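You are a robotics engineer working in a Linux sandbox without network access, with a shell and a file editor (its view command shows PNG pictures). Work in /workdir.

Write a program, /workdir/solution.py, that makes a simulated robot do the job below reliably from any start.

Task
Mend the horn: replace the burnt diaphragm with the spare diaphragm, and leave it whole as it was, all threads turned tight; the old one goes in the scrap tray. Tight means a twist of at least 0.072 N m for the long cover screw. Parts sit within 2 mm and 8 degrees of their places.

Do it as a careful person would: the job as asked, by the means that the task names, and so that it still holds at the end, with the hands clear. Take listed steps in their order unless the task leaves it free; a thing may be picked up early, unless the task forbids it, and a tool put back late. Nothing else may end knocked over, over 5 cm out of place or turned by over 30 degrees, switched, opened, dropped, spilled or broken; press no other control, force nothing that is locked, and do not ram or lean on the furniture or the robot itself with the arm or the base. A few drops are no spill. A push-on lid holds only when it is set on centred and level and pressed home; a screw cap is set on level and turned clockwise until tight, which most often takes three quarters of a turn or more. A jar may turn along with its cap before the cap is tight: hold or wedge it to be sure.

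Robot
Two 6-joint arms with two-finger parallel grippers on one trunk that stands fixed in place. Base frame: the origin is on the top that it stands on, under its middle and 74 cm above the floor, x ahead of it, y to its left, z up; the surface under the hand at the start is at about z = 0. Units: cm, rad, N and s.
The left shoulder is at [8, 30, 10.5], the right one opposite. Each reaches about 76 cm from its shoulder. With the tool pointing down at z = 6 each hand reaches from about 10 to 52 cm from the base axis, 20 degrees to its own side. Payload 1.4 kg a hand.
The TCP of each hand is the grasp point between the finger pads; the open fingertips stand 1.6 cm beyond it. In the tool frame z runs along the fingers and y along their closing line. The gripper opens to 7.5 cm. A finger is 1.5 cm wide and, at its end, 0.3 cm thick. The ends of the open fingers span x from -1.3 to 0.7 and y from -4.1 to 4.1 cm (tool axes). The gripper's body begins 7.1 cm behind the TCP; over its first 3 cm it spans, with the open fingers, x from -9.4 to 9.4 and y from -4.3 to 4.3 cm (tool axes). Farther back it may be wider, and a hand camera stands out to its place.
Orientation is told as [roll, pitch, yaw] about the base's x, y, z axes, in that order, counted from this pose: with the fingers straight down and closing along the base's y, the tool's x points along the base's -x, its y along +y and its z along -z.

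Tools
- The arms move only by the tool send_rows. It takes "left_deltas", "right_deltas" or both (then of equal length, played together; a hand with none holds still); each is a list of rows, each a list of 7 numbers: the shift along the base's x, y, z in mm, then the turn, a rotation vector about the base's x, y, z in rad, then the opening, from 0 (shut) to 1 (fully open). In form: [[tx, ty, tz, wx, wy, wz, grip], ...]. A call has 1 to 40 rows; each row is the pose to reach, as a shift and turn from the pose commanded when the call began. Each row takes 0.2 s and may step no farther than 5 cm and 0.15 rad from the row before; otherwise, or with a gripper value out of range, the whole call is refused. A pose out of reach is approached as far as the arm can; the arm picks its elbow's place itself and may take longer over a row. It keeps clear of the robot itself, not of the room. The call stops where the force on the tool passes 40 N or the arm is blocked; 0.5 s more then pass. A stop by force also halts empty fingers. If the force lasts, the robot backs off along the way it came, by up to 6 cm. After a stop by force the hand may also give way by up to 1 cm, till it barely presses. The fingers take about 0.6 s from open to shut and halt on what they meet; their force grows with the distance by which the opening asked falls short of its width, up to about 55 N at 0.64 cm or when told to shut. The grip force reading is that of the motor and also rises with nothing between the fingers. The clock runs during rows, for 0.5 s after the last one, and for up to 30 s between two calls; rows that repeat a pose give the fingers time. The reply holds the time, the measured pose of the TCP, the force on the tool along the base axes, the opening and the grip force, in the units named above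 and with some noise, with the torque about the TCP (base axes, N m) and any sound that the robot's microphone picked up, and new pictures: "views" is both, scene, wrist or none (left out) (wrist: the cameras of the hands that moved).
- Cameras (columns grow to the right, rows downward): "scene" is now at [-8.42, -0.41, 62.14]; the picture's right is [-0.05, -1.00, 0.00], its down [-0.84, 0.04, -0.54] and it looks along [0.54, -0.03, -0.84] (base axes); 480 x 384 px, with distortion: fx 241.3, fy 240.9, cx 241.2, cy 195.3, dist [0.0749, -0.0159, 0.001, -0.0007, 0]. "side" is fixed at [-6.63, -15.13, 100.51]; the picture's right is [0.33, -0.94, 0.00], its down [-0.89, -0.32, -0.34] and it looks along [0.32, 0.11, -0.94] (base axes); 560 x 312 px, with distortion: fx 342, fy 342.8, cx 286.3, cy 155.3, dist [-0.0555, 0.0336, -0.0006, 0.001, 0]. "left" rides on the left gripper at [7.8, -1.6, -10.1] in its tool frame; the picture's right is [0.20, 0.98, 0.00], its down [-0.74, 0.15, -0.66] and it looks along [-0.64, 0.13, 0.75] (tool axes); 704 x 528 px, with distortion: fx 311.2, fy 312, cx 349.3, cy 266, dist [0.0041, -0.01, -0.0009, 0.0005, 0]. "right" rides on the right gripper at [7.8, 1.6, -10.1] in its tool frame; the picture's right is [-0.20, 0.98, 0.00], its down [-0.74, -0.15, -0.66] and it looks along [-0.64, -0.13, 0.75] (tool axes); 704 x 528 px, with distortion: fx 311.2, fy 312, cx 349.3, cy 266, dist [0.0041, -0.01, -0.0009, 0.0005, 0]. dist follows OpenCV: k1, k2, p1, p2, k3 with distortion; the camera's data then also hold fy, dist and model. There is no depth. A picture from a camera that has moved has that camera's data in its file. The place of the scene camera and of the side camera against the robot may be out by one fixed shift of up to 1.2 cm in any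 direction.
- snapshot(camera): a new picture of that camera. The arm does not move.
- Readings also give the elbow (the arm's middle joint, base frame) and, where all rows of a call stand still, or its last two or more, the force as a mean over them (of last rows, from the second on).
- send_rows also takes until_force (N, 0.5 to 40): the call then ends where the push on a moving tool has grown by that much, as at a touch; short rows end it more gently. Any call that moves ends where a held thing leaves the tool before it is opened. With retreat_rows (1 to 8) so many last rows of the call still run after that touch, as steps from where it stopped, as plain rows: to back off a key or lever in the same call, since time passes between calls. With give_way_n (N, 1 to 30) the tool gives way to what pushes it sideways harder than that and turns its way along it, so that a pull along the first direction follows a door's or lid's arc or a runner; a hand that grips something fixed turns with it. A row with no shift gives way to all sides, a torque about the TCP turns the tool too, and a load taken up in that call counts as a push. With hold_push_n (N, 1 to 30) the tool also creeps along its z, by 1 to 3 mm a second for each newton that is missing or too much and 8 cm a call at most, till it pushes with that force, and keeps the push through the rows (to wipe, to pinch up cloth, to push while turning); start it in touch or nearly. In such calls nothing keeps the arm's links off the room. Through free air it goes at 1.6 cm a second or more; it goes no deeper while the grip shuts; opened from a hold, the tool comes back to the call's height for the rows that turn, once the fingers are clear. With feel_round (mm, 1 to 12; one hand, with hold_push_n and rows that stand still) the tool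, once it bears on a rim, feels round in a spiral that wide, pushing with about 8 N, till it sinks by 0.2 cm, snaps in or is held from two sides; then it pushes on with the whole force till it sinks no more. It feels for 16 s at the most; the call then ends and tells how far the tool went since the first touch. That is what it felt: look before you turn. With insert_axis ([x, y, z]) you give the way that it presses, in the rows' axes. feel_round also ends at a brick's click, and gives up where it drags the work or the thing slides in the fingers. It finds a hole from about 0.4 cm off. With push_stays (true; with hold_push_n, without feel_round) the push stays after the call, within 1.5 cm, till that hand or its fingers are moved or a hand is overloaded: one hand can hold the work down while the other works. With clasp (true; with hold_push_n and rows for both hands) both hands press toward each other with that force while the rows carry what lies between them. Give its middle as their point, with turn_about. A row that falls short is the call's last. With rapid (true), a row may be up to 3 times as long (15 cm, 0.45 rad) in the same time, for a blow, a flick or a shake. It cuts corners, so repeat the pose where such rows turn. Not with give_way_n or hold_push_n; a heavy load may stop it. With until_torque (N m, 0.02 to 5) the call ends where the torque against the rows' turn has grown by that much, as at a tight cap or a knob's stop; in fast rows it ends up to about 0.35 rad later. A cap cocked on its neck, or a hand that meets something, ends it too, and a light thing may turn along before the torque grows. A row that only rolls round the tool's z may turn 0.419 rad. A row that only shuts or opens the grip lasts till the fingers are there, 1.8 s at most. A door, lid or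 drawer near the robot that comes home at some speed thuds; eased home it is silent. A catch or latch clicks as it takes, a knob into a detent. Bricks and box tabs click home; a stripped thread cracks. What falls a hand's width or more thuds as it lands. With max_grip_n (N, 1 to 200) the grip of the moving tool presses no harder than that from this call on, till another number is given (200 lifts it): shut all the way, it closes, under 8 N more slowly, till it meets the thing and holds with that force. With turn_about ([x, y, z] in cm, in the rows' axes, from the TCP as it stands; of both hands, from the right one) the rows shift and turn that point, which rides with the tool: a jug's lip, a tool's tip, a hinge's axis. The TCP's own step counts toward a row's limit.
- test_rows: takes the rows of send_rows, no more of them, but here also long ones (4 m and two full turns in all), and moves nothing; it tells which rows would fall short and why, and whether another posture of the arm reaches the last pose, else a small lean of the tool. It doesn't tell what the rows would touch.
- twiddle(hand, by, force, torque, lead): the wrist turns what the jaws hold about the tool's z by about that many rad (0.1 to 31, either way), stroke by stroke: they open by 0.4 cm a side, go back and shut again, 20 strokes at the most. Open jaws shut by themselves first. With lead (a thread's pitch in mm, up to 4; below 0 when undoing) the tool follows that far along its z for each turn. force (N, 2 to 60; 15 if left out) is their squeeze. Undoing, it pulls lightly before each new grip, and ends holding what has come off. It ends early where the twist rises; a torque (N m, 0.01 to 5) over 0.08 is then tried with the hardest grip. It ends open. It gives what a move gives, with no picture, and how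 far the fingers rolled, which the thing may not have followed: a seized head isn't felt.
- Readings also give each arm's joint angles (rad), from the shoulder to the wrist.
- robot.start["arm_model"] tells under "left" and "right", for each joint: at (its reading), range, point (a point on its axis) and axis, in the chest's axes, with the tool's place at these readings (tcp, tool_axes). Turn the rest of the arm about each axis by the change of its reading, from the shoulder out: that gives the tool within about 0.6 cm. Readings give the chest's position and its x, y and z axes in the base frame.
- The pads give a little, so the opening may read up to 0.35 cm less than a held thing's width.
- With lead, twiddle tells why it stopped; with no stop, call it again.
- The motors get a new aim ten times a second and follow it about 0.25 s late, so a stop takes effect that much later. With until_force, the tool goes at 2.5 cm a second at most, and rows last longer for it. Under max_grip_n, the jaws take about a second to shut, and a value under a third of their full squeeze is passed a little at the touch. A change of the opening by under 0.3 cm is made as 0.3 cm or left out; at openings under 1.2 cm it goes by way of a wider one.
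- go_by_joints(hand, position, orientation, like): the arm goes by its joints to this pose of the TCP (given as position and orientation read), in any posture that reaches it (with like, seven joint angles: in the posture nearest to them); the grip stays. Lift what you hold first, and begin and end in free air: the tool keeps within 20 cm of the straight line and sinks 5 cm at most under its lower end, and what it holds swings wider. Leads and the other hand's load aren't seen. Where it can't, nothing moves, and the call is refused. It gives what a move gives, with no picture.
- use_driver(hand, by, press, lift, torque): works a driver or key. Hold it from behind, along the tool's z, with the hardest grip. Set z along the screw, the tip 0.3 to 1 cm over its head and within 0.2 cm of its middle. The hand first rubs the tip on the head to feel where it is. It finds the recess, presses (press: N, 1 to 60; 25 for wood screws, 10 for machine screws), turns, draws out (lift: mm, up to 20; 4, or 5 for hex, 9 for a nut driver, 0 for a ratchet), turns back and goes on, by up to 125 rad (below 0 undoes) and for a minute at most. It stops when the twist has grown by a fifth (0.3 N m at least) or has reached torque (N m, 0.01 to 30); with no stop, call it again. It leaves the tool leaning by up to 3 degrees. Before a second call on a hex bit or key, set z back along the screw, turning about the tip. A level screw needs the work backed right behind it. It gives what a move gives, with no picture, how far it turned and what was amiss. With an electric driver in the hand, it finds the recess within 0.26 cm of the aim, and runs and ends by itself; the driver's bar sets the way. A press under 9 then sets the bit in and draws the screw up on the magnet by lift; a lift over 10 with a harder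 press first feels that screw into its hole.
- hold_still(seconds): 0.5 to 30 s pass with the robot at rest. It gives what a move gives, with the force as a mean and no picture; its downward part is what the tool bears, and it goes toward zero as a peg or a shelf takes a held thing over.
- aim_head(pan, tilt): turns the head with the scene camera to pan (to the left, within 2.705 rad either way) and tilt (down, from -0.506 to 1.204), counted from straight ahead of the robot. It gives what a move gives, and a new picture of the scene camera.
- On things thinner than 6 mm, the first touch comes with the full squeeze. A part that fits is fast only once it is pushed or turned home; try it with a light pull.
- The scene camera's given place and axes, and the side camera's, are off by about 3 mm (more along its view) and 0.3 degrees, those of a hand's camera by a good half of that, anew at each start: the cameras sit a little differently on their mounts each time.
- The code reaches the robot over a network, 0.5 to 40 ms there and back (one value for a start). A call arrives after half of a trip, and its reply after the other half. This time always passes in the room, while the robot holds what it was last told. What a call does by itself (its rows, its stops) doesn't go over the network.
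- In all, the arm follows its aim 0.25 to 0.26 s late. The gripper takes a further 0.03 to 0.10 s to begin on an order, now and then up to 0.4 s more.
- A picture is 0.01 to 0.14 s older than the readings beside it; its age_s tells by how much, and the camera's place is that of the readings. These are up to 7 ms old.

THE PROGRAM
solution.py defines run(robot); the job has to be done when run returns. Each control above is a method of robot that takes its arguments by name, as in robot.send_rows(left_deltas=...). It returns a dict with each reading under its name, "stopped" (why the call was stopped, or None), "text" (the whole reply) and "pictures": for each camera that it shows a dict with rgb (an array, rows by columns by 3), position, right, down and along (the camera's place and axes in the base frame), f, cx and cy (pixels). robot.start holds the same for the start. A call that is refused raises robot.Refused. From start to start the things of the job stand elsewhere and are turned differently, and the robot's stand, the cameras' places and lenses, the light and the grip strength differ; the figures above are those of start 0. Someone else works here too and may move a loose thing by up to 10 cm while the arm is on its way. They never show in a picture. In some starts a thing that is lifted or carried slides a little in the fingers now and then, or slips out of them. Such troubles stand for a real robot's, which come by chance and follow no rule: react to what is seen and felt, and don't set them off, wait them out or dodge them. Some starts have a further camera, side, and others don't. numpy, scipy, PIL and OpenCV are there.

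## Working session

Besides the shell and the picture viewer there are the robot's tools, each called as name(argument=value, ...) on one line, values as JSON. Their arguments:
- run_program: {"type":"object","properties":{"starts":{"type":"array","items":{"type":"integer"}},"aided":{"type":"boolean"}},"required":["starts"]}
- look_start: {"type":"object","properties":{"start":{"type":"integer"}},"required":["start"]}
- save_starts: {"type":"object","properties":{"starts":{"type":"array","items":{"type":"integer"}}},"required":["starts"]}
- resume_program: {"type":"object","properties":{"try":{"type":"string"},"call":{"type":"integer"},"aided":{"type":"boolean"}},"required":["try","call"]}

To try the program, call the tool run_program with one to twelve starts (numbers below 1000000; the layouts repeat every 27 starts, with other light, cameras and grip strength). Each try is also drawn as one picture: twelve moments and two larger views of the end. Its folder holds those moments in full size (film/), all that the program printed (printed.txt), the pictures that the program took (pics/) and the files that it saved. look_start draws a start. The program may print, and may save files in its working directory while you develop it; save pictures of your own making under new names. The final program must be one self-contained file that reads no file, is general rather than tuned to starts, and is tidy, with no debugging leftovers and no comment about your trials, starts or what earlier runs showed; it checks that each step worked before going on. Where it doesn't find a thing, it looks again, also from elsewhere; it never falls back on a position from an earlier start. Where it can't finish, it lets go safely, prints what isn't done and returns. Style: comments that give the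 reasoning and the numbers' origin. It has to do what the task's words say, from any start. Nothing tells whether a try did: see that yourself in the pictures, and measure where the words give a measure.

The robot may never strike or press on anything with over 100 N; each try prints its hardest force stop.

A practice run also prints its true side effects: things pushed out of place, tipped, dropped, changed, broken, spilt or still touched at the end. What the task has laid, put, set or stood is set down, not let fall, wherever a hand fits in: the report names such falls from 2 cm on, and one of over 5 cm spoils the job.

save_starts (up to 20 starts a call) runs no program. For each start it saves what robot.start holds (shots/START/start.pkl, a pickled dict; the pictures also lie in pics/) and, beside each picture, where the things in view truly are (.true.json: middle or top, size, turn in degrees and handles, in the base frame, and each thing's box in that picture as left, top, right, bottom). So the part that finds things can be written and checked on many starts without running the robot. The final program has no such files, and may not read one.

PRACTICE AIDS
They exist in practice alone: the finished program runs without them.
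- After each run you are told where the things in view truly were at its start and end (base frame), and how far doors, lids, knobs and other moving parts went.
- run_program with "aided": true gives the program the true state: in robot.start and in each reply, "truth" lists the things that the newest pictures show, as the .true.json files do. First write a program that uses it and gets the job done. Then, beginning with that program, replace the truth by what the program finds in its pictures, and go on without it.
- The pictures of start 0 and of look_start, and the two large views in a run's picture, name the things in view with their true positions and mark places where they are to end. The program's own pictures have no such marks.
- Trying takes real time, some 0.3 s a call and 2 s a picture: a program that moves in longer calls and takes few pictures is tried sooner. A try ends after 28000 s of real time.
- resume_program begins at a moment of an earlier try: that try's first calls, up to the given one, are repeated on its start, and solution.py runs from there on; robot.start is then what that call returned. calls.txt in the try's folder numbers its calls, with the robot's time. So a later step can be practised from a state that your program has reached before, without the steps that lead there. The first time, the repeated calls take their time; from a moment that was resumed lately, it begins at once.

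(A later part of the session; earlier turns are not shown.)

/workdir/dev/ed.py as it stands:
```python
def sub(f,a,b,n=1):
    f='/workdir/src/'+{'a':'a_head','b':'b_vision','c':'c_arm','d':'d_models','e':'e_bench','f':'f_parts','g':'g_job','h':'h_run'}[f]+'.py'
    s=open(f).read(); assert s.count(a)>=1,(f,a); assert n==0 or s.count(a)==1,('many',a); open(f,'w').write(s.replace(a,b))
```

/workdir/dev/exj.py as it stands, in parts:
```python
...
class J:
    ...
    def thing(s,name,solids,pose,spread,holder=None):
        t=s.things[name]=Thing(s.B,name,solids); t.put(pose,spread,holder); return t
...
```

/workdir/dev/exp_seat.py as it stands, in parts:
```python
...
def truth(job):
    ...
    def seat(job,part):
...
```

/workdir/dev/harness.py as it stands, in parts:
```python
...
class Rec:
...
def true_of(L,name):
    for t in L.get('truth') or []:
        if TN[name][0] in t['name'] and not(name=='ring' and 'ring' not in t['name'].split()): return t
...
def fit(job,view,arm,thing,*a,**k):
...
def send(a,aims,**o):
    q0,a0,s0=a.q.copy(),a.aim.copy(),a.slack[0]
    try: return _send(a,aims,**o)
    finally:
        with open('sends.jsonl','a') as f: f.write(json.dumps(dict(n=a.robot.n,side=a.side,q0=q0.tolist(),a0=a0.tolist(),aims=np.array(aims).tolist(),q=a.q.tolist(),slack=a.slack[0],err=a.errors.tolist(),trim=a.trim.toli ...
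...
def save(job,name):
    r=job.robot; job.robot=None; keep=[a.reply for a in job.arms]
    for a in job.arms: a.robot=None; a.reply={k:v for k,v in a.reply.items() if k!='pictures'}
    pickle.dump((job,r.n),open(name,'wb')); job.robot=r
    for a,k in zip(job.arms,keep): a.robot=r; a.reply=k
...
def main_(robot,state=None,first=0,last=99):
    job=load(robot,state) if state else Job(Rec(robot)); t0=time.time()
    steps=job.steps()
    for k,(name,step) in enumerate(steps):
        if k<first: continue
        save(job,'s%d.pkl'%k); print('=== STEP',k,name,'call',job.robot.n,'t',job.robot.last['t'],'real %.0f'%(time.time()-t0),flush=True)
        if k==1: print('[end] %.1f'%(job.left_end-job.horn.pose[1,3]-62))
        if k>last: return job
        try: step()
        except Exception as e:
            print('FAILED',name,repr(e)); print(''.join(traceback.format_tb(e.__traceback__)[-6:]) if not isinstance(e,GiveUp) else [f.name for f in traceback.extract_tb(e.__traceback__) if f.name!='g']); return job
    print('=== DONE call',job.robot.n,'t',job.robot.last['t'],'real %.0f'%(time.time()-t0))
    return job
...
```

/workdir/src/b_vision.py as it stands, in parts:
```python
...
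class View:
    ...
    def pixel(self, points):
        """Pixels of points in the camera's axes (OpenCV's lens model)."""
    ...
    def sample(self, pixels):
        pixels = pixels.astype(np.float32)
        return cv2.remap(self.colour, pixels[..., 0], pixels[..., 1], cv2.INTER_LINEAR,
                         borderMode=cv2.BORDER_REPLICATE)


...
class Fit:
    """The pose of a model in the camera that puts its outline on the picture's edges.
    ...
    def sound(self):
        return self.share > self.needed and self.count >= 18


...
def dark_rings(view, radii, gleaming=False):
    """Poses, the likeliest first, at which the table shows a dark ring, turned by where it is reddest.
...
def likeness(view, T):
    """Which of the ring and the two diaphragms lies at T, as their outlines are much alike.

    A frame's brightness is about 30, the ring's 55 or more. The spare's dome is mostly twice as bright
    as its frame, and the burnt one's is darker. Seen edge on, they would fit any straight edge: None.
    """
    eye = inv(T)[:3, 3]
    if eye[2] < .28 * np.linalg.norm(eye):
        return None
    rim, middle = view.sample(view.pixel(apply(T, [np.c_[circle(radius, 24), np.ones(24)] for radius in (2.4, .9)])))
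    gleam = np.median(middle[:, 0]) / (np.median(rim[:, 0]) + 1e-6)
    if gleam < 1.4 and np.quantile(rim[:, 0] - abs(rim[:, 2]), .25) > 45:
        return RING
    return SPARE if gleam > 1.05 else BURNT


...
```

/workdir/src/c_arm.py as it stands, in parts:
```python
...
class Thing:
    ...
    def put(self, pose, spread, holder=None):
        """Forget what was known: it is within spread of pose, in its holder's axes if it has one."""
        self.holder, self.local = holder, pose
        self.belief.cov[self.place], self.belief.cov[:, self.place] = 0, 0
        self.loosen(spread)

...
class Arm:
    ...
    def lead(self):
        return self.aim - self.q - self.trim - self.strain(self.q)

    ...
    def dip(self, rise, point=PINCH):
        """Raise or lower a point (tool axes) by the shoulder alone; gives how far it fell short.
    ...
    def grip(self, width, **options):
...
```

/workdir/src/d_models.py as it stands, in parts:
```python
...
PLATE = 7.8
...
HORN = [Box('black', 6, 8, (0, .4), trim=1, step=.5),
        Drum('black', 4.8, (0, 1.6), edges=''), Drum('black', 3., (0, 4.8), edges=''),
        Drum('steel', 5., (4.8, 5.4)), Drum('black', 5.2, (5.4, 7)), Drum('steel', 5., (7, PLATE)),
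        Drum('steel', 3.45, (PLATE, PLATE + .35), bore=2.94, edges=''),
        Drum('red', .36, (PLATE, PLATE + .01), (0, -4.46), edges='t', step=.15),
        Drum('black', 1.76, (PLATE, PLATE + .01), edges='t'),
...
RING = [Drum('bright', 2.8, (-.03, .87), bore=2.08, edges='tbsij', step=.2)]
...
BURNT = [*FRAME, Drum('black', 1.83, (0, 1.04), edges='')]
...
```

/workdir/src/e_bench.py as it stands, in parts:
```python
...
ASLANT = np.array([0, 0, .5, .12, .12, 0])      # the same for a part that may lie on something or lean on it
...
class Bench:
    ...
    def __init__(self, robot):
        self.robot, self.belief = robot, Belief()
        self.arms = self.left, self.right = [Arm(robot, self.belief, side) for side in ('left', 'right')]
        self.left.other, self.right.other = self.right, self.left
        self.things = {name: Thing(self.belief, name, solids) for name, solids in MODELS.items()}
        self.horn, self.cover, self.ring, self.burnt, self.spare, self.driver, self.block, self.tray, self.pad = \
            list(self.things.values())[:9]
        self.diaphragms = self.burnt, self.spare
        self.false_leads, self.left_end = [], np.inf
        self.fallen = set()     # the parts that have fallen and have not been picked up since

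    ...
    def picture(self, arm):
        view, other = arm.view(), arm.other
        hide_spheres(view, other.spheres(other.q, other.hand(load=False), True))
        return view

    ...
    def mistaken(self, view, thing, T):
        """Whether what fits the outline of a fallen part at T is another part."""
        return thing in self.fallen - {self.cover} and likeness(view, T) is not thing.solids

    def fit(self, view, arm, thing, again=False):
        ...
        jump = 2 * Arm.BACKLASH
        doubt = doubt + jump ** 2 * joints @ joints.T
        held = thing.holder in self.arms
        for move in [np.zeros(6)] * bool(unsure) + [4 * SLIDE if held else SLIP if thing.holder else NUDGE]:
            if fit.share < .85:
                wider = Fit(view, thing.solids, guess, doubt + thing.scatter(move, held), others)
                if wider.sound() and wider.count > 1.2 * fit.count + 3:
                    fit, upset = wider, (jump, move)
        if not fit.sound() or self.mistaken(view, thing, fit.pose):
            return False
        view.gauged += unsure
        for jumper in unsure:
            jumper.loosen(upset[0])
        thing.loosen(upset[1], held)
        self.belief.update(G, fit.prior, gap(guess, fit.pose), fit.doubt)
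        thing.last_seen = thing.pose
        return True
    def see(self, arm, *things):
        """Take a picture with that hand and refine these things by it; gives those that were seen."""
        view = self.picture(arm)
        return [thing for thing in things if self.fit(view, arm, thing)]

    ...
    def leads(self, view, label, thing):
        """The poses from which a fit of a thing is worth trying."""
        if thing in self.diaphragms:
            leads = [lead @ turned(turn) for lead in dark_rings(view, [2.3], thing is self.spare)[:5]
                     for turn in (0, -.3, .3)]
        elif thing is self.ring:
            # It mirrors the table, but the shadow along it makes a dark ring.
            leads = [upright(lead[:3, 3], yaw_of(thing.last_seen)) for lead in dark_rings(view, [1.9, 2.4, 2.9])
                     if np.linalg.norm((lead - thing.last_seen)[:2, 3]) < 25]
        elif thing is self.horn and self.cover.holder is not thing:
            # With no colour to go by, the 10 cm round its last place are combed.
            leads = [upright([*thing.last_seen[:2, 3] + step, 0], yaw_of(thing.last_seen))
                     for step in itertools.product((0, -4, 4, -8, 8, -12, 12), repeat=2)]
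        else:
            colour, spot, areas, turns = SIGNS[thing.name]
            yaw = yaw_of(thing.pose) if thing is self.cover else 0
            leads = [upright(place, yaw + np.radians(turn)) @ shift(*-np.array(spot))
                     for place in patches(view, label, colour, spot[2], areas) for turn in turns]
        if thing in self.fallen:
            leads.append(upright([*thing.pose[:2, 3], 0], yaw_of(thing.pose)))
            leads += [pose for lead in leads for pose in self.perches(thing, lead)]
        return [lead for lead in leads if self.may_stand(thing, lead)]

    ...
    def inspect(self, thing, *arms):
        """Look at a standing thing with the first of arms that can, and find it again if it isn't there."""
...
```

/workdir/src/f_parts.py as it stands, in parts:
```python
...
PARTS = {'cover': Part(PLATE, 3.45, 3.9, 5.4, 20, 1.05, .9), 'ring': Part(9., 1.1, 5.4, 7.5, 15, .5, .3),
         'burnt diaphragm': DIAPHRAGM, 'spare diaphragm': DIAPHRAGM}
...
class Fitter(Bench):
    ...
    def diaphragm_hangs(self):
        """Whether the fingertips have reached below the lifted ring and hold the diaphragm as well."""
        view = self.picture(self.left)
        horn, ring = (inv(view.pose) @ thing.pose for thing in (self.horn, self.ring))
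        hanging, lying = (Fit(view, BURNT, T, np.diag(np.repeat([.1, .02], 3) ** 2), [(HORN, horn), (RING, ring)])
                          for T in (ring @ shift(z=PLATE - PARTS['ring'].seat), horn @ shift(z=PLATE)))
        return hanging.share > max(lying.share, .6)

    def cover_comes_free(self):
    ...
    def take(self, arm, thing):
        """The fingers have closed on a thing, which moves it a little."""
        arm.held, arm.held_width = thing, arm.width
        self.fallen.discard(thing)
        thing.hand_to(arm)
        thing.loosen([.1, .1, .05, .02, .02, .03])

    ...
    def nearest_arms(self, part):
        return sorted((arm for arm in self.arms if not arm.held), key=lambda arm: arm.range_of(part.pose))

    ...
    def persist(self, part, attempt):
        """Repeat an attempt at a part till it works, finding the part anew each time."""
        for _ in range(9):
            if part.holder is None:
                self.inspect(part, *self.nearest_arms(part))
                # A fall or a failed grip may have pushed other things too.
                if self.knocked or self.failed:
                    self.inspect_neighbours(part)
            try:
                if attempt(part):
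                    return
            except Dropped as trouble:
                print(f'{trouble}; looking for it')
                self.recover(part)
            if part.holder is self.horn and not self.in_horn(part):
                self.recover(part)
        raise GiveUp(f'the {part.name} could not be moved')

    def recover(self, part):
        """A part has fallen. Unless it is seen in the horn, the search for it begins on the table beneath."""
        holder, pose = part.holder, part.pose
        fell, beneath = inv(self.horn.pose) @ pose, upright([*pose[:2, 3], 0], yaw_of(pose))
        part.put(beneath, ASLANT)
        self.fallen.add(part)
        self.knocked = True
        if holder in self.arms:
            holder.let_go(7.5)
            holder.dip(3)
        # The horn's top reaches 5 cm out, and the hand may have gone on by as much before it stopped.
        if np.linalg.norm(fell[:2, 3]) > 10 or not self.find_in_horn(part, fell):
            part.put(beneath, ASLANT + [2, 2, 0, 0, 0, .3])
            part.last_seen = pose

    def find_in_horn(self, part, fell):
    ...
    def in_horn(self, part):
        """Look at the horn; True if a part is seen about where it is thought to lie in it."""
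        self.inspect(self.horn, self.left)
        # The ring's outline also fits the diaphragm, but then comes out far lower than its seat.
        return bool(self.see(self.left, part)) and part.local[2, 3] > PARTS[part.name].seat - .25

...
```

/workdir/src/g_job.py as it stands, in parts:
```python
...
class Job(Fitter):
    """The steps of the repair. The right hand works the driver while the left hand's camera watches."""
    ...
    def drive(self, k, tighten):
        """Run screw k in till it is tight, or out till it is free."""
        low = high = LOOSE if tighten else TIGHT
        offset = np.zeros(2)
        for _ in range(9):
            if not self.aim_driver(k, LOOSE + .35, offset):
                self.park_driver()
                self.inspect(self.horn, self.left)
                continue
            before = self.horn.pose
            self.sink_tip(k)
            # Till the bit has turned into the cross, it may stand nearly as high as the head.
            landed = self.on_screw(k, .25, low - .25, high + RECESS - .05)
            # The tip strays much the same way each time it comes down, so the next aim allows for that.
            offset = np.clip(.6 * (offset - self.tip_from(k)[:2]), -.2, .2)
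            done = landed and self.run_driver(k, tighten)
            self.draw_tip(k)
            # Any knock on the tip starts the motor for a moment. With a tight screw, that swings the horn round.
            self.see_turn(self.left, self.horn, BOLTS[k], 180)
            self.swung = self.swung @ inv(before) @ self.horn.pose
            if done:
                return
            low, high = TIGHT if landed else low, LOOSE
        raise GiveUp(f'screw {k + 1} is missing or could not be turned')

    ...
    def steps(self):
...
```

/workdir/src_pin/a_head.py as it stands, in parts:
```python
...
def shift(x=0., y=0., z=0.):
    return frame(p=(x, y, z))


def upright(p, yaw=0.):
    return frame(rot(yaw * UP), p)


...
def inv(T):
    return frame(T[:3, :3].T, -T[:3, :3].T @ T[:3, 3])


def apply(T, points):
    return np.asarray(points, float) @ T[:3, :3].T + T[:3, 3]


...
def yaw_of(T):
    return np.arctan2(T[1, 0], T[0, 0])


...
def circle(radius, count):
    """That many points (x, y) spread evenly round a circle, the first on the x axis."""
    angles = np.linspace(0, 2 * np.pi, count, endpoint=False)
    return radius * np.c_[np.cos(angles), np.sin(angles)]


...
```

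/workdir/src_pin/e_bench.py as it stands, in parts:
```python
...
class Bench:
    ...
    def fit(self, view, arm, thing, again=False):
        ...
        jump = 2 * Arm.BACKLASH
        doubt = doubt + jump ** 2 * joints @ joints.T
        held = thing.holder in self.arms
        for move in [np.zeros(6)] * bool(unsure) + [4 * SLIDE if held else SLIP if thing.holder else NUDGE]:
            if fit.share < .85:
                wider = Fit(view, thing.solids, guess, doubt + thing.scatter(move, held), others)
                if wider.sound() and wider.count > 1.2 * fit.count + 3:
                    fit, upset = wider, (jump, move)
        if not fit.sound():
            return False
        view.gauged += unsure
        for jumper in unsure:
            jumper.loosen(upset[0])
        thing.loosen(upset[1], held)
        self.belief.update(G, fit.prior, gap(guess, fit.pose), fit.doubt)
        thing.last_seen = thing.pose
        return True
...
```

```bash
cd /workdir && python - <<'EOF'
import sys; sys.path.insert(0,'dev')
from ed import sub
sub('b','''    rim, middle = view.sample(view.pixel(apply(T, [np.c_[circle(radius, 24), np.ones(24)] for radius in (2.4, .9)])))
    gleam = np.median(middle[:, 0]) / (np.median(rim[:, 0]) + 1e-6)
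    if gleam < 1.4 and''','''    rim, middle = view.sample(view.pixel(apply(T, [np.c_[circle(radius, 24), [z] * 24]
                                                   for radius, z in ((2.44, .87), (.9, 1))])))
    gleam = np.median(middle[:, 0]) / (np.median(rim[:, 0]) + 1e-6)
    if gleam < 1.8 and''')
sub('e','''        self.fallen = set()     # the parts that have fallen and have not been picked up since''',
'''        self.fallen = {}        # from where each part fell that has not been picked up since''')
sub('e','''        return thing in self.fallen - {self.cover} and likeness(view, T) is not thing.solids''',
'''        return thing in self.fallen and thing is not self.cover and likeness(view, T) is not thing.solids''')
sub('e','''        if not fit.sound() or self.mistaken(view, thing, fit.pose):''','''        if not fit.sound():''')
sub('e','''            leads = [upright(lead[:3, 3], yaw_of(thing.last_seen)) for lead in dark_rings(view, [1.9, 2.4, 2.9])
                     if np.linalg.norm((lead - thing.last_seen)[:2, 3]) < 25]''',
'''            last = self.fallen.get(thing, thing.last_seen)
            leads = [upright(lead[:3, 3], yaw_of(last)) for lead in dark_rings(view, [1.9, 2.4, 2.9])
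                     if np.linalg.norm((lead - last)[:2, 3]) < 25]''')
sub('f','self.fallen.discard(thing)','self.fallen.pop(thing, None)')
sub('f','''        self.fallen.add(part)
        self.knocked = True
''','''        self.fallen[part], self.knocked = pose, True
''')
sub('f','''            part.put(beneath, ASLANT + [2, 2, 0, 0, 0, .3])
            part.last_seen = pose
''','''            part.put(beneath, ASLANT + [2, 2, 0, 0, 0, .3])
''')
sub('f','''        self.inspect(self.horn, self.left)
        # The ring's outline also fits the diaphragm, but then comes out far lower than its seat.
        return bool(self.see(self.left, part)) and part.local[2, 3] > PARTS[part.name].seat - .25
''','''        self.inspect(self.horn, self.left)
        view = self.picture(self.left)
        # The ring's outline also fits the diaphragm, but then comes out far lower than its seat.
        return (self.fit(view, self.left, part) and part.local[2, 3] > PARTS[part.name].seat - .25
                and not self.mistaken(view, part, inv(self.left.pose @ self.left.mount) @ part.pose))
''')
sub('f','''        for _ in range(9):
            if part.holder is None:
                self.inspect(part, *self.nearest_arms(part))''','''        for again in range(9):
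            if part.holder is self.horn and (again or self.knocked) and not self.in_horn(part):
                self.recover(part)
            if part.holder is None:
                self.inspect(part, *self.nearest_arms(part))''')
sub('f','''                self.recover(part)
            if part.holder is self.horn and not self.in_horn(part):
                self.recover(part)
        raise''','''                self.recover(part)
        raise''')
sub('f','''        hanging, lying = (Fit(view, BURNT, T, np.diag(np.repeat([.1, .02], 3) ** 2), [(HORN, horn), (RING, ring)])
                          for T in (ring @ shift(z=PLATE - PARTS['ring'].seat), horn @ shift(z=PLATE)))
        return hanging.share > max(lying.share, .6)''','''        hanging, lying = (Fit(view, BURNT, T, np.diag(np.repeat([.1, .02], 3) ** 2), [(HORN, horn), (RING, ring)])
                          for T in (ring @ shift(z=PLATE - PARTS['ring'].seat), horn @ shift(z=PLATE)))
        # Over 0.6 of a lying diaphragm's outline shows, and an empty seat fits under 0.2 of it.
        return lying.share < .35 < hanging.share''')
EOF
cat > dev/exp_undo.py <<'EOF'
import harness
from harness import *
from exp_seat import truth,est
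class Done(Exception): pass
def run(robot,cycles):
    ccf=Job.cover_comes_free; out=sys.stdout; left=[cycles]
    def say(*a): print(*a); print(*a,file=out,flush=True)
    def free(job):
        job.lifted=False; r=ccf(job); t=truth(job)
        say('[lift]',job.robot.n,r,'cover z',t['cover'] and t['cover'][2],'horn tilt',true_of(job.robot.last,'horn')['tilt'])
        if r and left[0]:
            left[0]-=1; job.left.dip(.3); job.left.opening=5.4/7.5; job.left.send([job.left.aim]*3); job.left.dip(2.5); job.left.grip(0)
        return r
    Job.cover_comes_free=free
    da=Job.drive_all
    def drive_all(job,t):
        n=job.robot.n; da(job,t); say('[undo] calls',job.robot.n-n,'swung %.0f'%np.degrees(yaw_of(job.swung)))
    Job.drive_all=drive_all
    with open('log.txt','w',buffering=1) as f, contextlib.redirect_stdout(f):
        job=Job(Rec(robot))
        try:
            for k in (0,2,3,4): save(job,'s%d.pkl'%k); print('=== STEP',k,'call',job.robot.n); job.steps()[k][1]()
            job.inspect(job.horn,job.left); t=true_of(job.robot.last,'ring'); say('ring',t and (t['centre'],t['tilt']))
        except Exception as e: say('FAILED',repr(e)); print(traceback.format_exc())
EOF
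cat > solution.py <<'EOF'
import sys; sys.path.insert(0,'/workdir/dev')
import exp_undo
def run(robot):
    exp_undo.run(robot,2)
EOF
sed -n 1,16p dev/exp_seat.py | cut -c1-220; cat dev/lib.py | head -12; sed -i 's/        for _ in range(2):\n            with contextlib.suppress(HeldDown)/X/' src/g_job.py
```

```text
import harness
from harness import *
def truth(job):
    T=job.robot.last.get('truth') or []
    H=[t for t in T if t['name']=='speaker horn']; C=[t for t in T if 'driver cover' in t['name']]
    if not H: return dict(cover=None,screws={},lost=0)
    y=np.radians(H[0]['yaw']+90); R=rot(-y*UP); hc=np.array([*H[0]['centre'][:2],0]); out={}; lost=0
    for t in T:
        if t['name']=='long cover screw':
            p=R@(t['centre']-hc)
            if p[2]<7: lost+=1; continue
            k=int(np.argmin([np.linalg.norm(p[:2]-b) for b in BOLTS]))
            out[k]=[round(float(np.linalg.norm(p[:2]-BOLTS[k])),2),round(p[2],1),t['tilt'],t['yaw']]
    c=C and [*(R@(C[0]['centre']-hc)-[.44,0,9.8]).round(2).tolist(),C[0]['tilt'],C[0]['yaw']-H[0]['yaw']]
    return dict(cover=c,screws=out,lost=lost)
def est(job): return (gap(job.seat_of(job.cover),job.cover.pose)*[10,10,10,57,57,57]).round(1).tolist()
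import sys,glob,pickle,time,os,json
sys.path.insert(0,'/workdir/dev')
for _f in sorted(glob.glob('/workdir/src/[a-h]_*.py')): exec(compile(open(_f).read(),_f,'exec'))
np.set_printoptions(suppress=True,precision=2,linewidth=190)
def draw(v,Fs,sc=2,pad=25,flip=True):
    im=cv2.resize(np.clip(v.rgb[:,:,::-1]*np.where(v.hidden,.7,1.25)[...,None],0,255).astype(np.uint8),None,fx=sc,fy=sc,interpolation=cv2.INTER_CUBIC)
    al=[]
    for F in (Fs if isinstance(Fs,list) else [Fs]):
        if not hasattr(F,'points'): continue
        uv=v.pixel(apply(F.pose,F.points)); al.append(uv)
        for p,g in zip(uv,F.good): cv2.circle(im,tuple(np.round(((p+.5)*sc-.5)*16).astype(int)),14,(0,255,0) if g else (0,0,255),-1,cv2.LINE_AA,4)
    if al:
```

run_program(starts=[346,351,354,309,114,305], aided=true)

```text
start 346: the program ran to its end; ended at 699 s after 450 calls; force stops 0; side effects: hn horn was pushed out of place; hn pad was pushed out of place; hn drivers power is still touched; picture: runs/097_start346/film.png
truly, at the start (base frame, cm): spare diaphragm middle [41.1, -32.0, 0.8], turned 137.0 degrees; blue driver cover middle [38.2, -10.0, 9.8], turned -90.0 degrees; scrap top [38.8, 18.0, 0.4], turned -90.0 degrees; way bar (green end pushed in: it drives in; red: o middle [36.9, -42.8, 10.8], slid to -0.5 (shut -0.5, open 0.5); electric cross screwdriver middle [36.8, -43.2, 15.9], turned -21.0 degrees; electric cross screwdriver shaft middle [36.7, -43.3, 5.5], turned to 0.1 degrees (shut 0.0, open 360.0); scrap tray middle [38.8, 18.0, 1.5], turned -90.0 degrees; pink packing pad middle [28.3, -28.0, 0.4], turned -90.0 degrees; cross screwdriver middle [44.5, -46.3, 10.1], turned -21.0 degrees; tool block middle [40.6, -44.8, 3.5], turned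 -21.0 degrees; spirit bottle middle [23.3, -38.0, 4.1], turned -91.0 degrees; speaker horn middle [37.8, -10.0, 4.2], turned -90.0 degrees; screw block middle [26.8, 6.0, 1.3], turned -90.0 degrees; leaflet middle [61.5, -4.3, 13.3], turned -95.0 degrees
truly, at the end (base frame, cm): spare diaphragm middle [50.3, -40.3, 0.8], turned 60.0 degrees; blue driver cover middle [52.1, -19.9, 9.8], turned 121.0 degrees; scrap top [38.8, 18.0, 0.4], turned -90.0 degrees; electric cross screwdriver middle [17.6, -42.2, 27.1], turned -44.0 degrees; way bar (green end pushed in: it drives in; red: o middle [18.4, -42.1, 22.1], slid to -0.5 (shut -0.5, open 0.5); electric cross screwdriver shaft middle [18.6, -42.8, 16.7], turned to 19872.5 degrees (shut 0.0, open 360.0); screw block middle [26.8, 6.0, 1.3], turned -90.0 degrees; spirit bottle middle [23.3, -38.0, 4.1], turned -91.0 degrees; cross screwdriver middle [44.5, -46.3, 10.1], turned -21.0 degrees; scrap tray middle [38.8, 18.0, 1.5], turned -90.0 degrees; pink packing pad middle [29.2, -33.0, 0.4], turned -115.0 degrees; tool block middle [40.6, -44.8, 3.5], turned -21.0 degrees
truly, parts that move: way bar (green end pushed in: it drives in; red: o slides from -5 (shut) to 5 (open) mm: -5 at the start, -5 to -5 on the way, -5 at the end; electric cross screwdriver shaft turns from 0 (shut) to 360 (open) degrees: 0.1 at the start, 0.1 to 19872.5 on the way, 19872.5 at the end
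[undo] calls 93 swung 0
[lift] 143 True cover z 1.7 horn tilt 0
[lift] 172 False cover z 0.4 horn tilt 0
FAILED GiveUp('the horn can not be seen well')

start 351: the program ran to its end; ended at 475 s after 296 calls; force stops 0; side effects: hn pad was pushed out of place; hn horn was pushed out of place; hn drivers power is still touched; picture: runs/097_start351/film.png
truly, at the start (base frame, cm): spare diaphragm middle [18.2, -11.6, 0.8], turned 173.0 degrees; blue driver cover middle [38.2, -10.0, 9.8], turned -90.0 degrees; scrap top [38.8, 18.0, 0.4], turned -90.0 degrees; way bar (green end pushed in: it drives in; red: o middle [43.6, -42.7, 10.8], slid to -0.5 (shut -0.5, open 0.5); electric cross screwdriver middle [43.6, -43.1, 15.9], turned -13.0 degrees; electric cross screwdriver shaft middle [43.5, -43.2, 5.5], turned to 0.1 degrees (shut 0.0, open 360.0); scrap tray middle [38.8, 18.0, 1.5], turned -90.0 degrees; pink packing pad middle [28.3, -28.0, 0.4], turned -90.0 degrees; tool block middle [47.6, -44.2, 3.5], turned -13.0 degrees; cross screwdriver middle [51.6, -45.1, 10.1], turned -13.0 degrees; spirit bottle middle [23.3, -38.0, 4.1], turned -91.0 degrees; speaker horn middle [37.8, -10.0, 4.2], turned -90.0 degrees; leaflet middle [58.5, -14.1, 13.3], turned -89.0 degrees; screw block middle [26.8, 6.0, 1.3], turned -90.0 degrees
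truly, at the end (base frame, cm): spare diaphragm middle [15.5, -16.1, 0.8], turned 26.0 degrees; blue driver cover middle [34.0, -24.7, 10.2], turned -117.0 degrees; long cover screw middle [37.1, -26.5, 9.8], turned -163.0 degrees; long cover screw middle [33.4, -20.5, 9.6], turned -15.0 degrees; long cover screw middle [30.0, -26.7, 10.0], turned 119.0 degrees; scrap top [38.8, 18.0, 0.4], turned -90.0 degrees; electric cross screwdriver middle [25.8, -33.1, 30.2], turned -9.0 degrees; way bar (green end pushed in: it drives in; red: o middle [23.3, -32.3, 25.8], slid to -0.5 (shut -0.5, open 0.5); electric cross screwdriver shaft middle [20.6, -32.3, 21.2], turned to 14875.8 degrees (shut 0.0, open 360.0); speaker horn middle [33.4, -24.8, 4.5], turned -118.0 degrees; spirit bottle middle [23.3, -38.0, 4.1], turned -91.0 degrees; pink packing pad middle [29.5, -37.6, 0.4], turned -99.0 degrees; screw block middle [26.8, 6.0, 1.3], turned -90.0 degrees; cross screwdriver middle [51.6, -45.1, 10.1], turned -13.0 degrees; tool block middle [47.6, -44.2, 3.5], turned -13.0 degrees; leaflet middle [65.9, -12.0, 13.3], turned -77.0 degrees
truly, parts that move: way bar (green end pushed in: it drives in; red: o slides from -5 (shut) to 5 (open) mm: -5 at the start, -5 to -5 on the way, -5 at the end; electric cross screwdriver shaft turns from 0 (shut) to 360 (open) degrees: 0.1 at the start, 0.1 to 14875.8 on the way, 14875.8 at the end
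[undo] calls 104 swung 0
[lift] 152 True cover z 1.7 horn tilt 0
[lift] 183 False cover z 0.4 horn tilt 0
FAILED GiveUp('screw 3 is missing or could not be turned')

start 354: the program ran to its end; ended at 613 s after 378 calls; force stops 0; side effects: hn pad was pushed out of place; hn horn was pushed out of place; hn drivers power is still touched; picture: runs/097_start354/film.png
truly, at the start (base frame, cm): spare diaphragm middle [44.2, -12.4, 0.8], turned 105.0 degrees; blue driver cover middle [33.2, -15.0, 9.8], turned -90.0 degrees; scrap top [33.8, 13.0, 0.4], turned -90.0 degrees; cross screwdriver middle [43.8, -44.3, 10.1], turned 4.0 degrees; way bar (green end pushed in: it drives in; red: o middle [35.4, -44.3, 10.8], slid to -0.5 (shut -0.5, open 0.5); electric cross screwdriver middle [35.5, -44.8, 15.9], turned 4.0 degrees; electric cross screwdriver shaft middle [35.4, -44.9, 5.5], turned to 0.1 degrees (shut 0.0, open 360.0); tool block middle [39.7, -44.6, 3.5], turned 4.0 degrees; speaker horn middle [32.8, -15.0, 4.2], turned -90.0 degrees; scrap tray middle [33.8, 13.0, 1.5], turned -90.0 degrees; pink packing pad middle [23.3, -33.0, 0.4], turned -90.0 degrees; leaflet middle [61.4, -22.2, 13.3], turned -88.0 degrees; spirit bottle middle [18.3, -43.0, 4.1], turned -91.0 degrees; screw block middle [21.8, 1.0, 1.3], turned -90.0 degrees
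truly, at the end (base frame, cm): spare diaphragm middle [47.8, 1.0, 0.8], turned -159.0 degrees; blue driver cover middle [43.5, -23.7, 9.8], turned -153.0 degrees; long cover screw middle [45.5, -19.9, 9.4], turned 107.0 degrees; long cover screw middle [39.2, -23.2, 9.4], turned 148.0 degrees; scrap top [33.8, 13.0, 0.4], turned -90.0 degrees; electric cross screwdriver middle [41.6, -27.5, 27.8], turned 4.0 degrees; way bar (green end pushed in: it drives in; red: o middle [41.7, -26.9, 22.8], slid to -0.5 (shut -0.5, open 0.5); electric cross screwdriver shaft middle [41.9, -27.3, 17.4], turned to 15886.8 degrees (shut 0.0, open 360.0); speaker horn middle [43.3, -23.4, 4.2], turned -153.0 degrees; cross screwdriver middle [43.7, -44.3, 10.1], turned 4.0 degrees; leaflet middle [62.5, -21.8, 13.3], turned -86.0 degrees; screw block middle [21.8, 1.0, 1.3], turned -90.0 degrees; tool block middle [39.6, -44.6, 3.5], turned 4.0 degrees; scrap tray middle [33.8, 13.0, 1.5], turned -90.0 degrees; pink packing pad middle [24.7, -38.7, 0.4], turned -107.0 degrees; spirit bottle middle [18.3, -43.0, 4.1], turned -91.0 degrees
truly, parts that move: way bar (green end pushed in: it drives in; red: o slides from -5 (shut) to 5 (open) mm: -5 at the start, -5 to -5 on the way, -5 at the end; electric cross screwdriver shaft turns from 0 (shut) to 360 (open) degrees: 0.1 at the start, 0.1 to 15886.8 on the way, 15886.8 at the end
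[undo] calls 101 swung -0
[lift] 151 True cover z 1.3 horn tilt 0
[lift] 183 False cover z 0.4 horn tilt 0
FAILED GiveUp('screw 3 is missing or could not be turned')

start 309: the program ran to its end; ended at 428 s after 276 calls; force stops 0; side effects: hn horn was pushed out of place; hn pad was pushed out of place; hn drivers power is still touched; picture: runs/097_start309/film.png
truly, at the start (base frame, cm): spare diaphragm middle [15.5, 0.4, 0.8], turned 167.0 degrees; blue driver cover middle [33.2, 5.0, 9.8], turned -90.0 degrees; scrap top [33.8, 33.0, 0.4], turned -90.0 degrees; scrap tray middle [33.8, 33.0, 1.5], turned -90.0 degrees; way bar (green end pushed in: it drives in; red: o middle [37.8, -27.3, 10.8], slid to -0.5 (shut -0.5, open 0.5); electric cross screwdriver middle [37.7, -27.7, 15.9], turned -19.0 degrees; tool block middle [41.6, -29.2, 3.5], turned -19.0 degrees; cross screwdriver middle [45.4, -30.5, 10.1], turned -19.0 degrees; spirit bottle middle [18.3, -23.0, 4.1], turned -91.0 degrees; screw block middle [21.8, 21.0, 1.3], turned -90.0 degrees; speaker horn middle [32.8, 5.0, 4.2], turned -90.0 degrees; pink packing pad middle [23.3, -13.0, 0.4], turned -90.0 degrees; leaflet middle [56.9, 3.8, 13.3], turned -105.0 degrees
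truly, at the end (base frame, cm): spare diaphragm middle [13.4, -1.2, 0.8], turned 95.0 degrees; blue driver cover middle [42.6, 15.8, 9.8], turned -8.0 degrees; long cover screw middle [43.1, 19.5, 9.4], turned 25.0 degrees; long cover screw middle [38.7, 13.8, 9.4], turned 3.0 degrees; long cover screw middle [45.8, 12.9, 9.4], turned -166.0 degrees; scrap top [33.8, 33.0, 0.4], turned -90.0 degrees; electric cross screwdriver middle [27.5, -32.4, 28.7], turned -6.0 degrees; way bar (green end pushed in: it drives in; red: o middle [31.0, -32.3, 25.1], slid to -0.5 (shut -0.5, open 0.5); electric cross screwdriver shaft middle [34.7, -33.2, 21.3], turned to 15528.0 degrees (shut 0.0, open 360.0); speaker horn middle [42.5, 15.4, 4.2], turned -8.0 degrees; scrap tray middle [33.8, 33.0, 1.5], turned -90.0 degrees; screw block middle [21.8, 21.0, 1.3], turned -90.0 degrees; cross screwdriver middle [45.4, -30.5, 10.1], turned -19.0 degrees; leaflet middle [61.9, 4.6, 13.3], turned -93.0 degrees; spirit bottle middle [18.3, -23.0, 4.1], turned -91.0 degrees; tool block middle [41.5, -29.2, 3.5], turned -19.0 degrees
truly, parts that move: way bar (green end pushed in: it drives in; red: o slides from -5 (shut) to 5 (open) mm: -5 at the start, -5 to -5 on the way, -5 at the end; electric cross screwdriver shaft turns from 0 (shut) to 360 (open) degrees: 0.1 at the start, 0.1 to 15528 on the way, 15528 at the end
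[undo] calls 102 swung -0
[lift] 152 True cover z 1.6 horn tilt 0
[lift] 180 False cover z 0.4 horn tilt 0
FAILED GiveUp('the right hand can not reach [43.2 10.8 29.3]')

start 114: the program ran to its end; ended at 533 s after 339 calls; force stops 0; side effects: hn pad was pushed out of place; hn drivers was pushed out of place; hn horn was pushed out of place; hn drivers power is still touched; picture: runs/097_start114/film.png
truly, at the start (base frame, cm): spare diaphragm middle [25.5, -8.3, 0.8], turned 79.0 degrees; blue driver cover middle [38.2, -10.0, 9.8], turned -90.0 degrees; long cover screw middle [41.9, -10.0, 9.0], turned -90.0 degrees; long cover screw middle [35.8, -13.6, 9.0], turned -90.0 degrees; scrap top [38.8, 18.0, 0.4], turned -90.0 degrees; speaker horn middle [37.8, -10.0, 4.2], turned -90.0 degrees; way bar (green end pushed in: it drives in; red: o middle [42.6, -36.1, 10.8], slid to -0.5 (shut -0.5, open 0.5); scrap tray middle [38.8, 18.0, 1.5], turned -90.0 degrees; electric cross screwdriver middle [42.8, -36.5, 15.9], turned 26.0 degrees; cross screwdriver middle [50.3, -33.0, 10.1], turned 26.0 degrees; electric cross screwdriver shaft middle [42.8, -36.6, 5.5], turned to 0.1 degrees (shut 0.0, open 360.0); pink packing pad middle [28.3, -28.0, 0.4], turned -90.0 degrees; tool block middle [46.6, -34.8, 3.5], turned 26.0 degrees; spirit bottle middle [23.3, -38.0, 4.1], turned -91.0 degrees; screw block middle [26.8, 6.0, 1.3], turned -90.0 degrees; leaflet middle [66.8, -1.6, 13.3], turned -91.0 degrees
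truly, at the end (base frame, cm): spare diaphragm middle [18.5, -12.6, 0.8], turned 43.0 degrees; blue driver cover middle [50.3, -22.1, 9.8], turned 83.0 degrees; scrap top [38.8, 18.0, 0.4], turned -90.0 degrees; electric cross screwdriver middle [17.7, -42.8, 27.7], turned -49.0 degrees; way bar (green end pushed in: it drives in; red: o middle [17.8, -41.7, 22.8], slid to -0.5 (shut -0.5, open 0.5); electric cross screwdriver shaft middle [17.2, -41.3, 17.5], turned to 20406.2 degrees (shut 0.0, open 360.0); spirit bottle middle [23.3, -38.0, 4.1], turned -91.0 degrees; screw block middle [26.8, 6.0, 1.3], turned -90.0 degrees; pink packing pad middle [29.8, -35.8, 0.4], turned -141.0 degrees; scrap tray middle [38.8, 18.0, 1.5], turned -90.0 degrees; cross screwdriver middle [54.7, -38.5, 10.1], turned 28.0 degrees; tool block middle [51.0, -40.2, 3.5], turned 29.0 degrees
truly, parts that move: way bar (green end pushed in: it drives in; red: o slides from -5 (shut) to 5 (open) mm: -5 at the start, -5 to -5 on the way, -5 at the end; electric cross screwdriver shaft turns from 0 (shut) to 360 (open) degrees: 0.1 at the start, 0.1 to 20406.2 on the way, 20406.2 at the end
[undo] calls 97 swung 0
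[lift] 146 True cover z 1.6 horn tilt 0
[lift] 173 False cover z 0.4 horn tilt 0
FAILED GiveUp('the horn can not be seen well')

start 305: the program ran to its end; ended at 463 s after 287 calls; force stops 0; side effects: hn block was pushed out of place; hn pad was pushed out of place; hn horn was pushed out of place; hn drivers power is still touched; picture: runs/097_start305/film.png
truly, at the start (base frame, cm): spare diaphragm middle [13.0, -17.1, 0.8], turned 150.0 degrees; blue driver cover middle [33.2, -10.0, 9.8], turned -90.0 degrees; long cover screw middle [36.9, -10.0, 9.0], turned -90.0 degrees; scrap top [33.8, 18.0, 0.4], turned -90.0 degrees; way bar (green end pushed in: it drives in; red: o middle [38.1, -37.8, 10.8], slid to -0.5 (shut -0.5, open 0.5); speaker horn middle [32.8, -10.0, 4.2], turned -90.0 degrees; electric cross screwdriver middle [38.1, -38.2, 15.9], turned -3.0 degrees; scrap tray middle [33.8, 18.0, 1.5], turned -90.0 degrees; electric cross screwdriver shaft middle [38.0, -38.3, 5.5], turned to 0.1 degrees (shut 0.0, open 360.0); cross screwdriver middle [46.3, -38.9, 10.1], turned -3.0 degrees; tool block middle [42.2, -38.6, 3.5], turned -3.0 degrees; pink packing pad middle [23.3, -28.0, 0.4], turned -90.0 degrees; leaflet middle [56.2, -8.6, 13.3], turned -96.0 degrees; spirit bottle middle [18.3, -38.0, 4.1], turned -91.0 degrees; screw block middle [21.8, 6.0, 1.3], turned -90.0 degrees
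truly, at the end (base frame, cm): spare diaphragm middle [13.0, -17.1, 0.8], turned 150.0 degrees; blue driver cover middle [32.3, -23.8, 9.8], turned -116.0 degrees; long cover screw middle [35.5, -25.4, 9.4], turned -145.0 degrees; long cover screw middle [31.6, -19.5, 9.4], turned -178.0 degrees; long cover screw middle [28.4, -25.8, 9.4], turned -127.0 degrees; scrap top [33.8, 18.0, 0.4], turned -90.0 degrees; electric cross screwdriver middle [24.9, -33.1, 29.8], turned -9.0 degrees; way bar (green end pushed in: it drives in; red: o middle [23.3, -32.3, 25.1], slid to -0.5 (shut -0.5, open 0.5); electric cross screwdriver shaft middle [21.5, -32.4, 20.1], turned to 14432.6 degrees (shut 0.0, open 360.0); speaker horn middle [31.8, -23.5, 4.2], turned -116.0 degrees; pink packing pad middle [24.7, -34.6, 0.4], turned -114.0 degrees; spirit bottle middle [18.3, -38.0, 4.1], turned -91.0 degrees; cross screwdriver middle [46.3, -38.9, 10.1], turned -3.0 degrees; screw block middle [16.3, 5.7, 1.3], turned -171.0 degrees; tool block middle [42.2, -38.6, 3.5], turned -3.0 degrees; leaflet middle [57.7, -8.4, 13.3], turned -92.0 degrees
truly, parts that move: way bar (green end pushed in: it drives in; red: o slides from -5 (shut) to 5 (open) mm: -5 at the start, -5 to -5 on the way, -5 at the end; electric cross screwdriver shaft turns from 0 (shut) to 360 (open) degrees: 0.1 at the start, 0.1 to 14432.6 on the way, 14432.6 at the end
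[undo] calls 98 swung 0
[lift] 147 True cover z 1.6 horn tilt 0
[lift] 177 False cover z 0.4 horn tilt 0
FAILED GiveUp('screw 3 is missing or could not be turned')
```

```bash
cd /workdir && cp solution_096.py solution.py && ls && wc -l src/*.py solution.py && diff -ru src_bak12 src | head -200
```

```text
dev
pics
rings
runs
shots
solution.py
solution_072.py
solution_090.py
solution_093.py
solution_096.py
src
src_bak1
src_bak10
src_bak11
src_bak12
src_bak2
src_bak3
src_bak4
src_bak5
src_bak6
src_bak7
src_bak8
src_bak9
src_old
src_pin
start0
v
    88 src/a_head.py
   522 src/b_vision.py
   462 src/c_arm.py
    67 src/d_models.py
   357 src/e_bench.py
   437 src/f_parts.py
   397 src/g_job.py
    17 src/h_run.py
  2344 solution.py
  4691 total
diff -ru src_bak12/b_vision.py src/b_vision.py
--- src_bak12/b_vision.py	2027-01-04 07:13:26.422963112 +0000
+++ src/b_vision.py	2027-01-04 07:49:29.501701872 +0000
@@ -505,9 +505,10 @@
     eye = inv(T)[:3, 3]
     if eye[2] < .28 * np.linalg.norm(eye):
         return None
-    rim, middle = view.sample(view.pixel(apply(T, [np.c_[circle(radius, 24), np.ones(24)] for radius in (2.4, .9)])))
+    rim, middle = view.sample(view.pixel(apply(T, [np.c_[circle(radius, 24), [z] * 24]
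+                                                   for radius, z in ((2.44, .87), (.9, 1))])))
     gleam = np.median(middle[:, 0]) / (np.median(rim[:, 0]) + 1e-6)
-    if gleam < 1.4 and np.quantile(rim[:, 0] - abs(rim[:, 2]), .25) > 45:
+    if gleam < 1.8 and np.quantile(rim[:, 0] - abs(rim[:, 2]), .25) > 45:
         return RING
     return SPARE if gleam > 1.05 else BURNT
 
diff -ru src_bak12/e_bench.py src/e_bench.py
--- src_bak12/e_bench.py	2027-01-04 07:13:26.423035792 +0000
+++ src/e_bench.py	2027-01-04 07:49:29.503538622 +0000
@@ -29,7 +29,7 @@
             list(self.things.values())[:9]
         self.diaphragms = self.burnt, self.spare
         self.false_leads, self.left_end = [], np.inf
-        self.fallen = set()     # the parts that have fallen and have not been picked up since
+        self.fallen = {}        # from where each part fell that has not been picked up since
 
     def back(self, *but):
         """How far ahead the table is free: the leaflet stands behind the horn and its parts, a finger's breadth off."""
@@ -64,7 +64,7 @@
 
     def mistaken(self, view, thing, T):
         """Whether what fits the outline of a fallen part at T is another part."""
-        return thing in self.fallen - {self.cover} and likeness(view, T) is not thing.solids
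+        return thing in self.fallen and thing is not self.cover and likeness(view, T) is not thing.solids
 
     def fit(self, view, arm, thing, again=False):
         """Refine a thing's pose by a picture from that hand; False if it isn't seen."""
@@ -94,7 +94,7 @@
                 wider = Fit(view, thing.solids, guess, doubt + thing.scatter(move, held), others)
                 if wider.sound() and wider.count > 1.2 * fit.count + 3:
                     fit, upset = wider, (jump, move)
-        if not fit.sound() or self.mistaken(view, thing, fit.pose):
+        if not fit.sound():
             return False
         view.gauged += unsure
         for jumper in unsure:
@@ -137,8 +137,9 @@
                      for turn in (0, -.3, .3)]
         elif thing is self.ring:
             # It mirrors the table, but the shadow along it makes a dark ring.
-            leads = [upright(lead[:3, 3], yaw_of(thing.last_seen)) for lead in dark_rings(view, [1.9, 2.4, 2.9])
-                     if np.linalg.norm((lead - thing.last_seen)[:2, 3]) < 25]
+            last = self.fallen.get(thing, thing.last_seen)
+            leads = [upright(lead[:3, 3], yaw_of(last)) for lead in dark_rings(view, [1.9, 2.4, 2.9])
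+                     if np.linalg.norm((lead - last)[:2, 3]) < 25]
         elif thing is self.horn and self.cover.holder is not thing:
             # With no colour to go by, the 10 cm round its last place are combed.
             leads = [upright([*thing.last_seen[:2, 3] + step, 0], yaw_of(thing.last_seen))
diff -ru src_bak12/f_parts.py src/f_parts.py
--- src_bak12/f_parts.py	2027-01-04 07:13:26.423075972 +0000
+++ src/f_parts.py	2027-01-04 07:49:29.506112842 +0000
@@ -190,7 +190,8 @@
         horn, ring = (inv(view.pose) @ thing.pose for thing in (self.horn, self.ring))
         hanging, lying = (Fit(view, BURNT, T, np.diag(np.repeat([.1, .02], 3) ** 2), [(HORN, horn), (RING, ring)])
                           for T in (ring @ shift(z=PLATE - PARTS['ring'].seat), horn @ shift(z=PLATE)))
-        return hanging.share > max(lying.share, .6)
+        # Over 0.6 of a lying diaphragm's outline shows, and an empty seat fits under 0.2 of it.
+        return lying.share < .35 < hanging.share
 
     def cover_comes_free(self):
         """Lift the cover a little. If a screw holds, it stays down, tilts, or drags the light horn along."""
@@ -220,7 +221,7 @@
     def take(self, arm, thing):
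         """The fingers have closed on a thing, which moves it a little."""
         arm.held, arm.held_width = thing, arm.width
-        self.fallen.discard(thing)
+        self.fallen.pop(thing, None)
         thing.hand_to(arm)
         thing.loosen([.1, .1, .05, .02, .02, .03])
 
@@ -337,7 +338,9 @@
 
     def persist(self, part, attempt):
         """Repeat an attempt at a part till it works, finding the part anew each time."""
-        for _ in range(9):
+        for again in range(9):
+            if part.holder is self.horn and (again or self.knocked) and not self.in_horn(part):
+                self.recover(part)
             if part.holder is None:
                 self.inspect(part, *self.nearest_arms(part))
                 # A fall or a failed grip may have pushed other things too.
@@ -349,8 +352,6 @@
             except Dropped as trouble:
                 print(f'{trouble}; looking for it')
                 self.recover(part)
-            if part.holder is self.horn and not self.in_horn(part):
-                self.recover(part)
         raise GiveUp(f'the {part.name} could not be moved')
 
     def recover(self, part):
@@ -358,15 +359,13 @@
         holder, pose = part.holder, part.pose
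         fell, beneath = inv(self.horn.pose) @ pose, upright([*pose[:2, 3], 0], yaw_of(pose))
         part.put(beneath, ASLANT)
-        self.fallen.add(part)
-        self.knocked = True
+        self.fallen[part], self.knocked = pose, True
         if holder in self.arms:
             holder.let_go(7.5)
             holder.dip(3)
         # The horn's top reaches 5 cm out, and the hand may have gone on by as much before it stopped.
         if np.linalg.norm(fell[:2, 3]) > 10 or not self.find_in_horn(part, fell):
             part.put(beneath, ASLANT + [2, 2, 0, 0, 0, .3])
-            part.last_seen = pose
 
     def find_in_horn(self, part, fell):
         """Whether a part that fell from that pose over the horn is seen in its seat or near it."""
@@ -380,8 +379,10 @@
     def in_horn(self, part):
         """Look at the horn; True if a part is seen about where it is thought to lie in it."""
         self.inspect(self.horn, self.left)
+        view = self.picture(self.left)
         # The ring's outline also fits the diaphragm, but then comes out far lower than its seat.
-        return bool(self.see(self.left, part)) and part.local[2, 3] > PARTS[part.name].seat - .25
+        return (self.fit(view, self.left, part) and part.local[2, 3] > PARTS[part.name].seat - .25
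+                and not self.mistaken(view, part, inv(self.left.pose @ self.left.mount) @ part.pose))
 
     def park_part(self, part):
         """Move a part to where it can wait for the left hand."""
```

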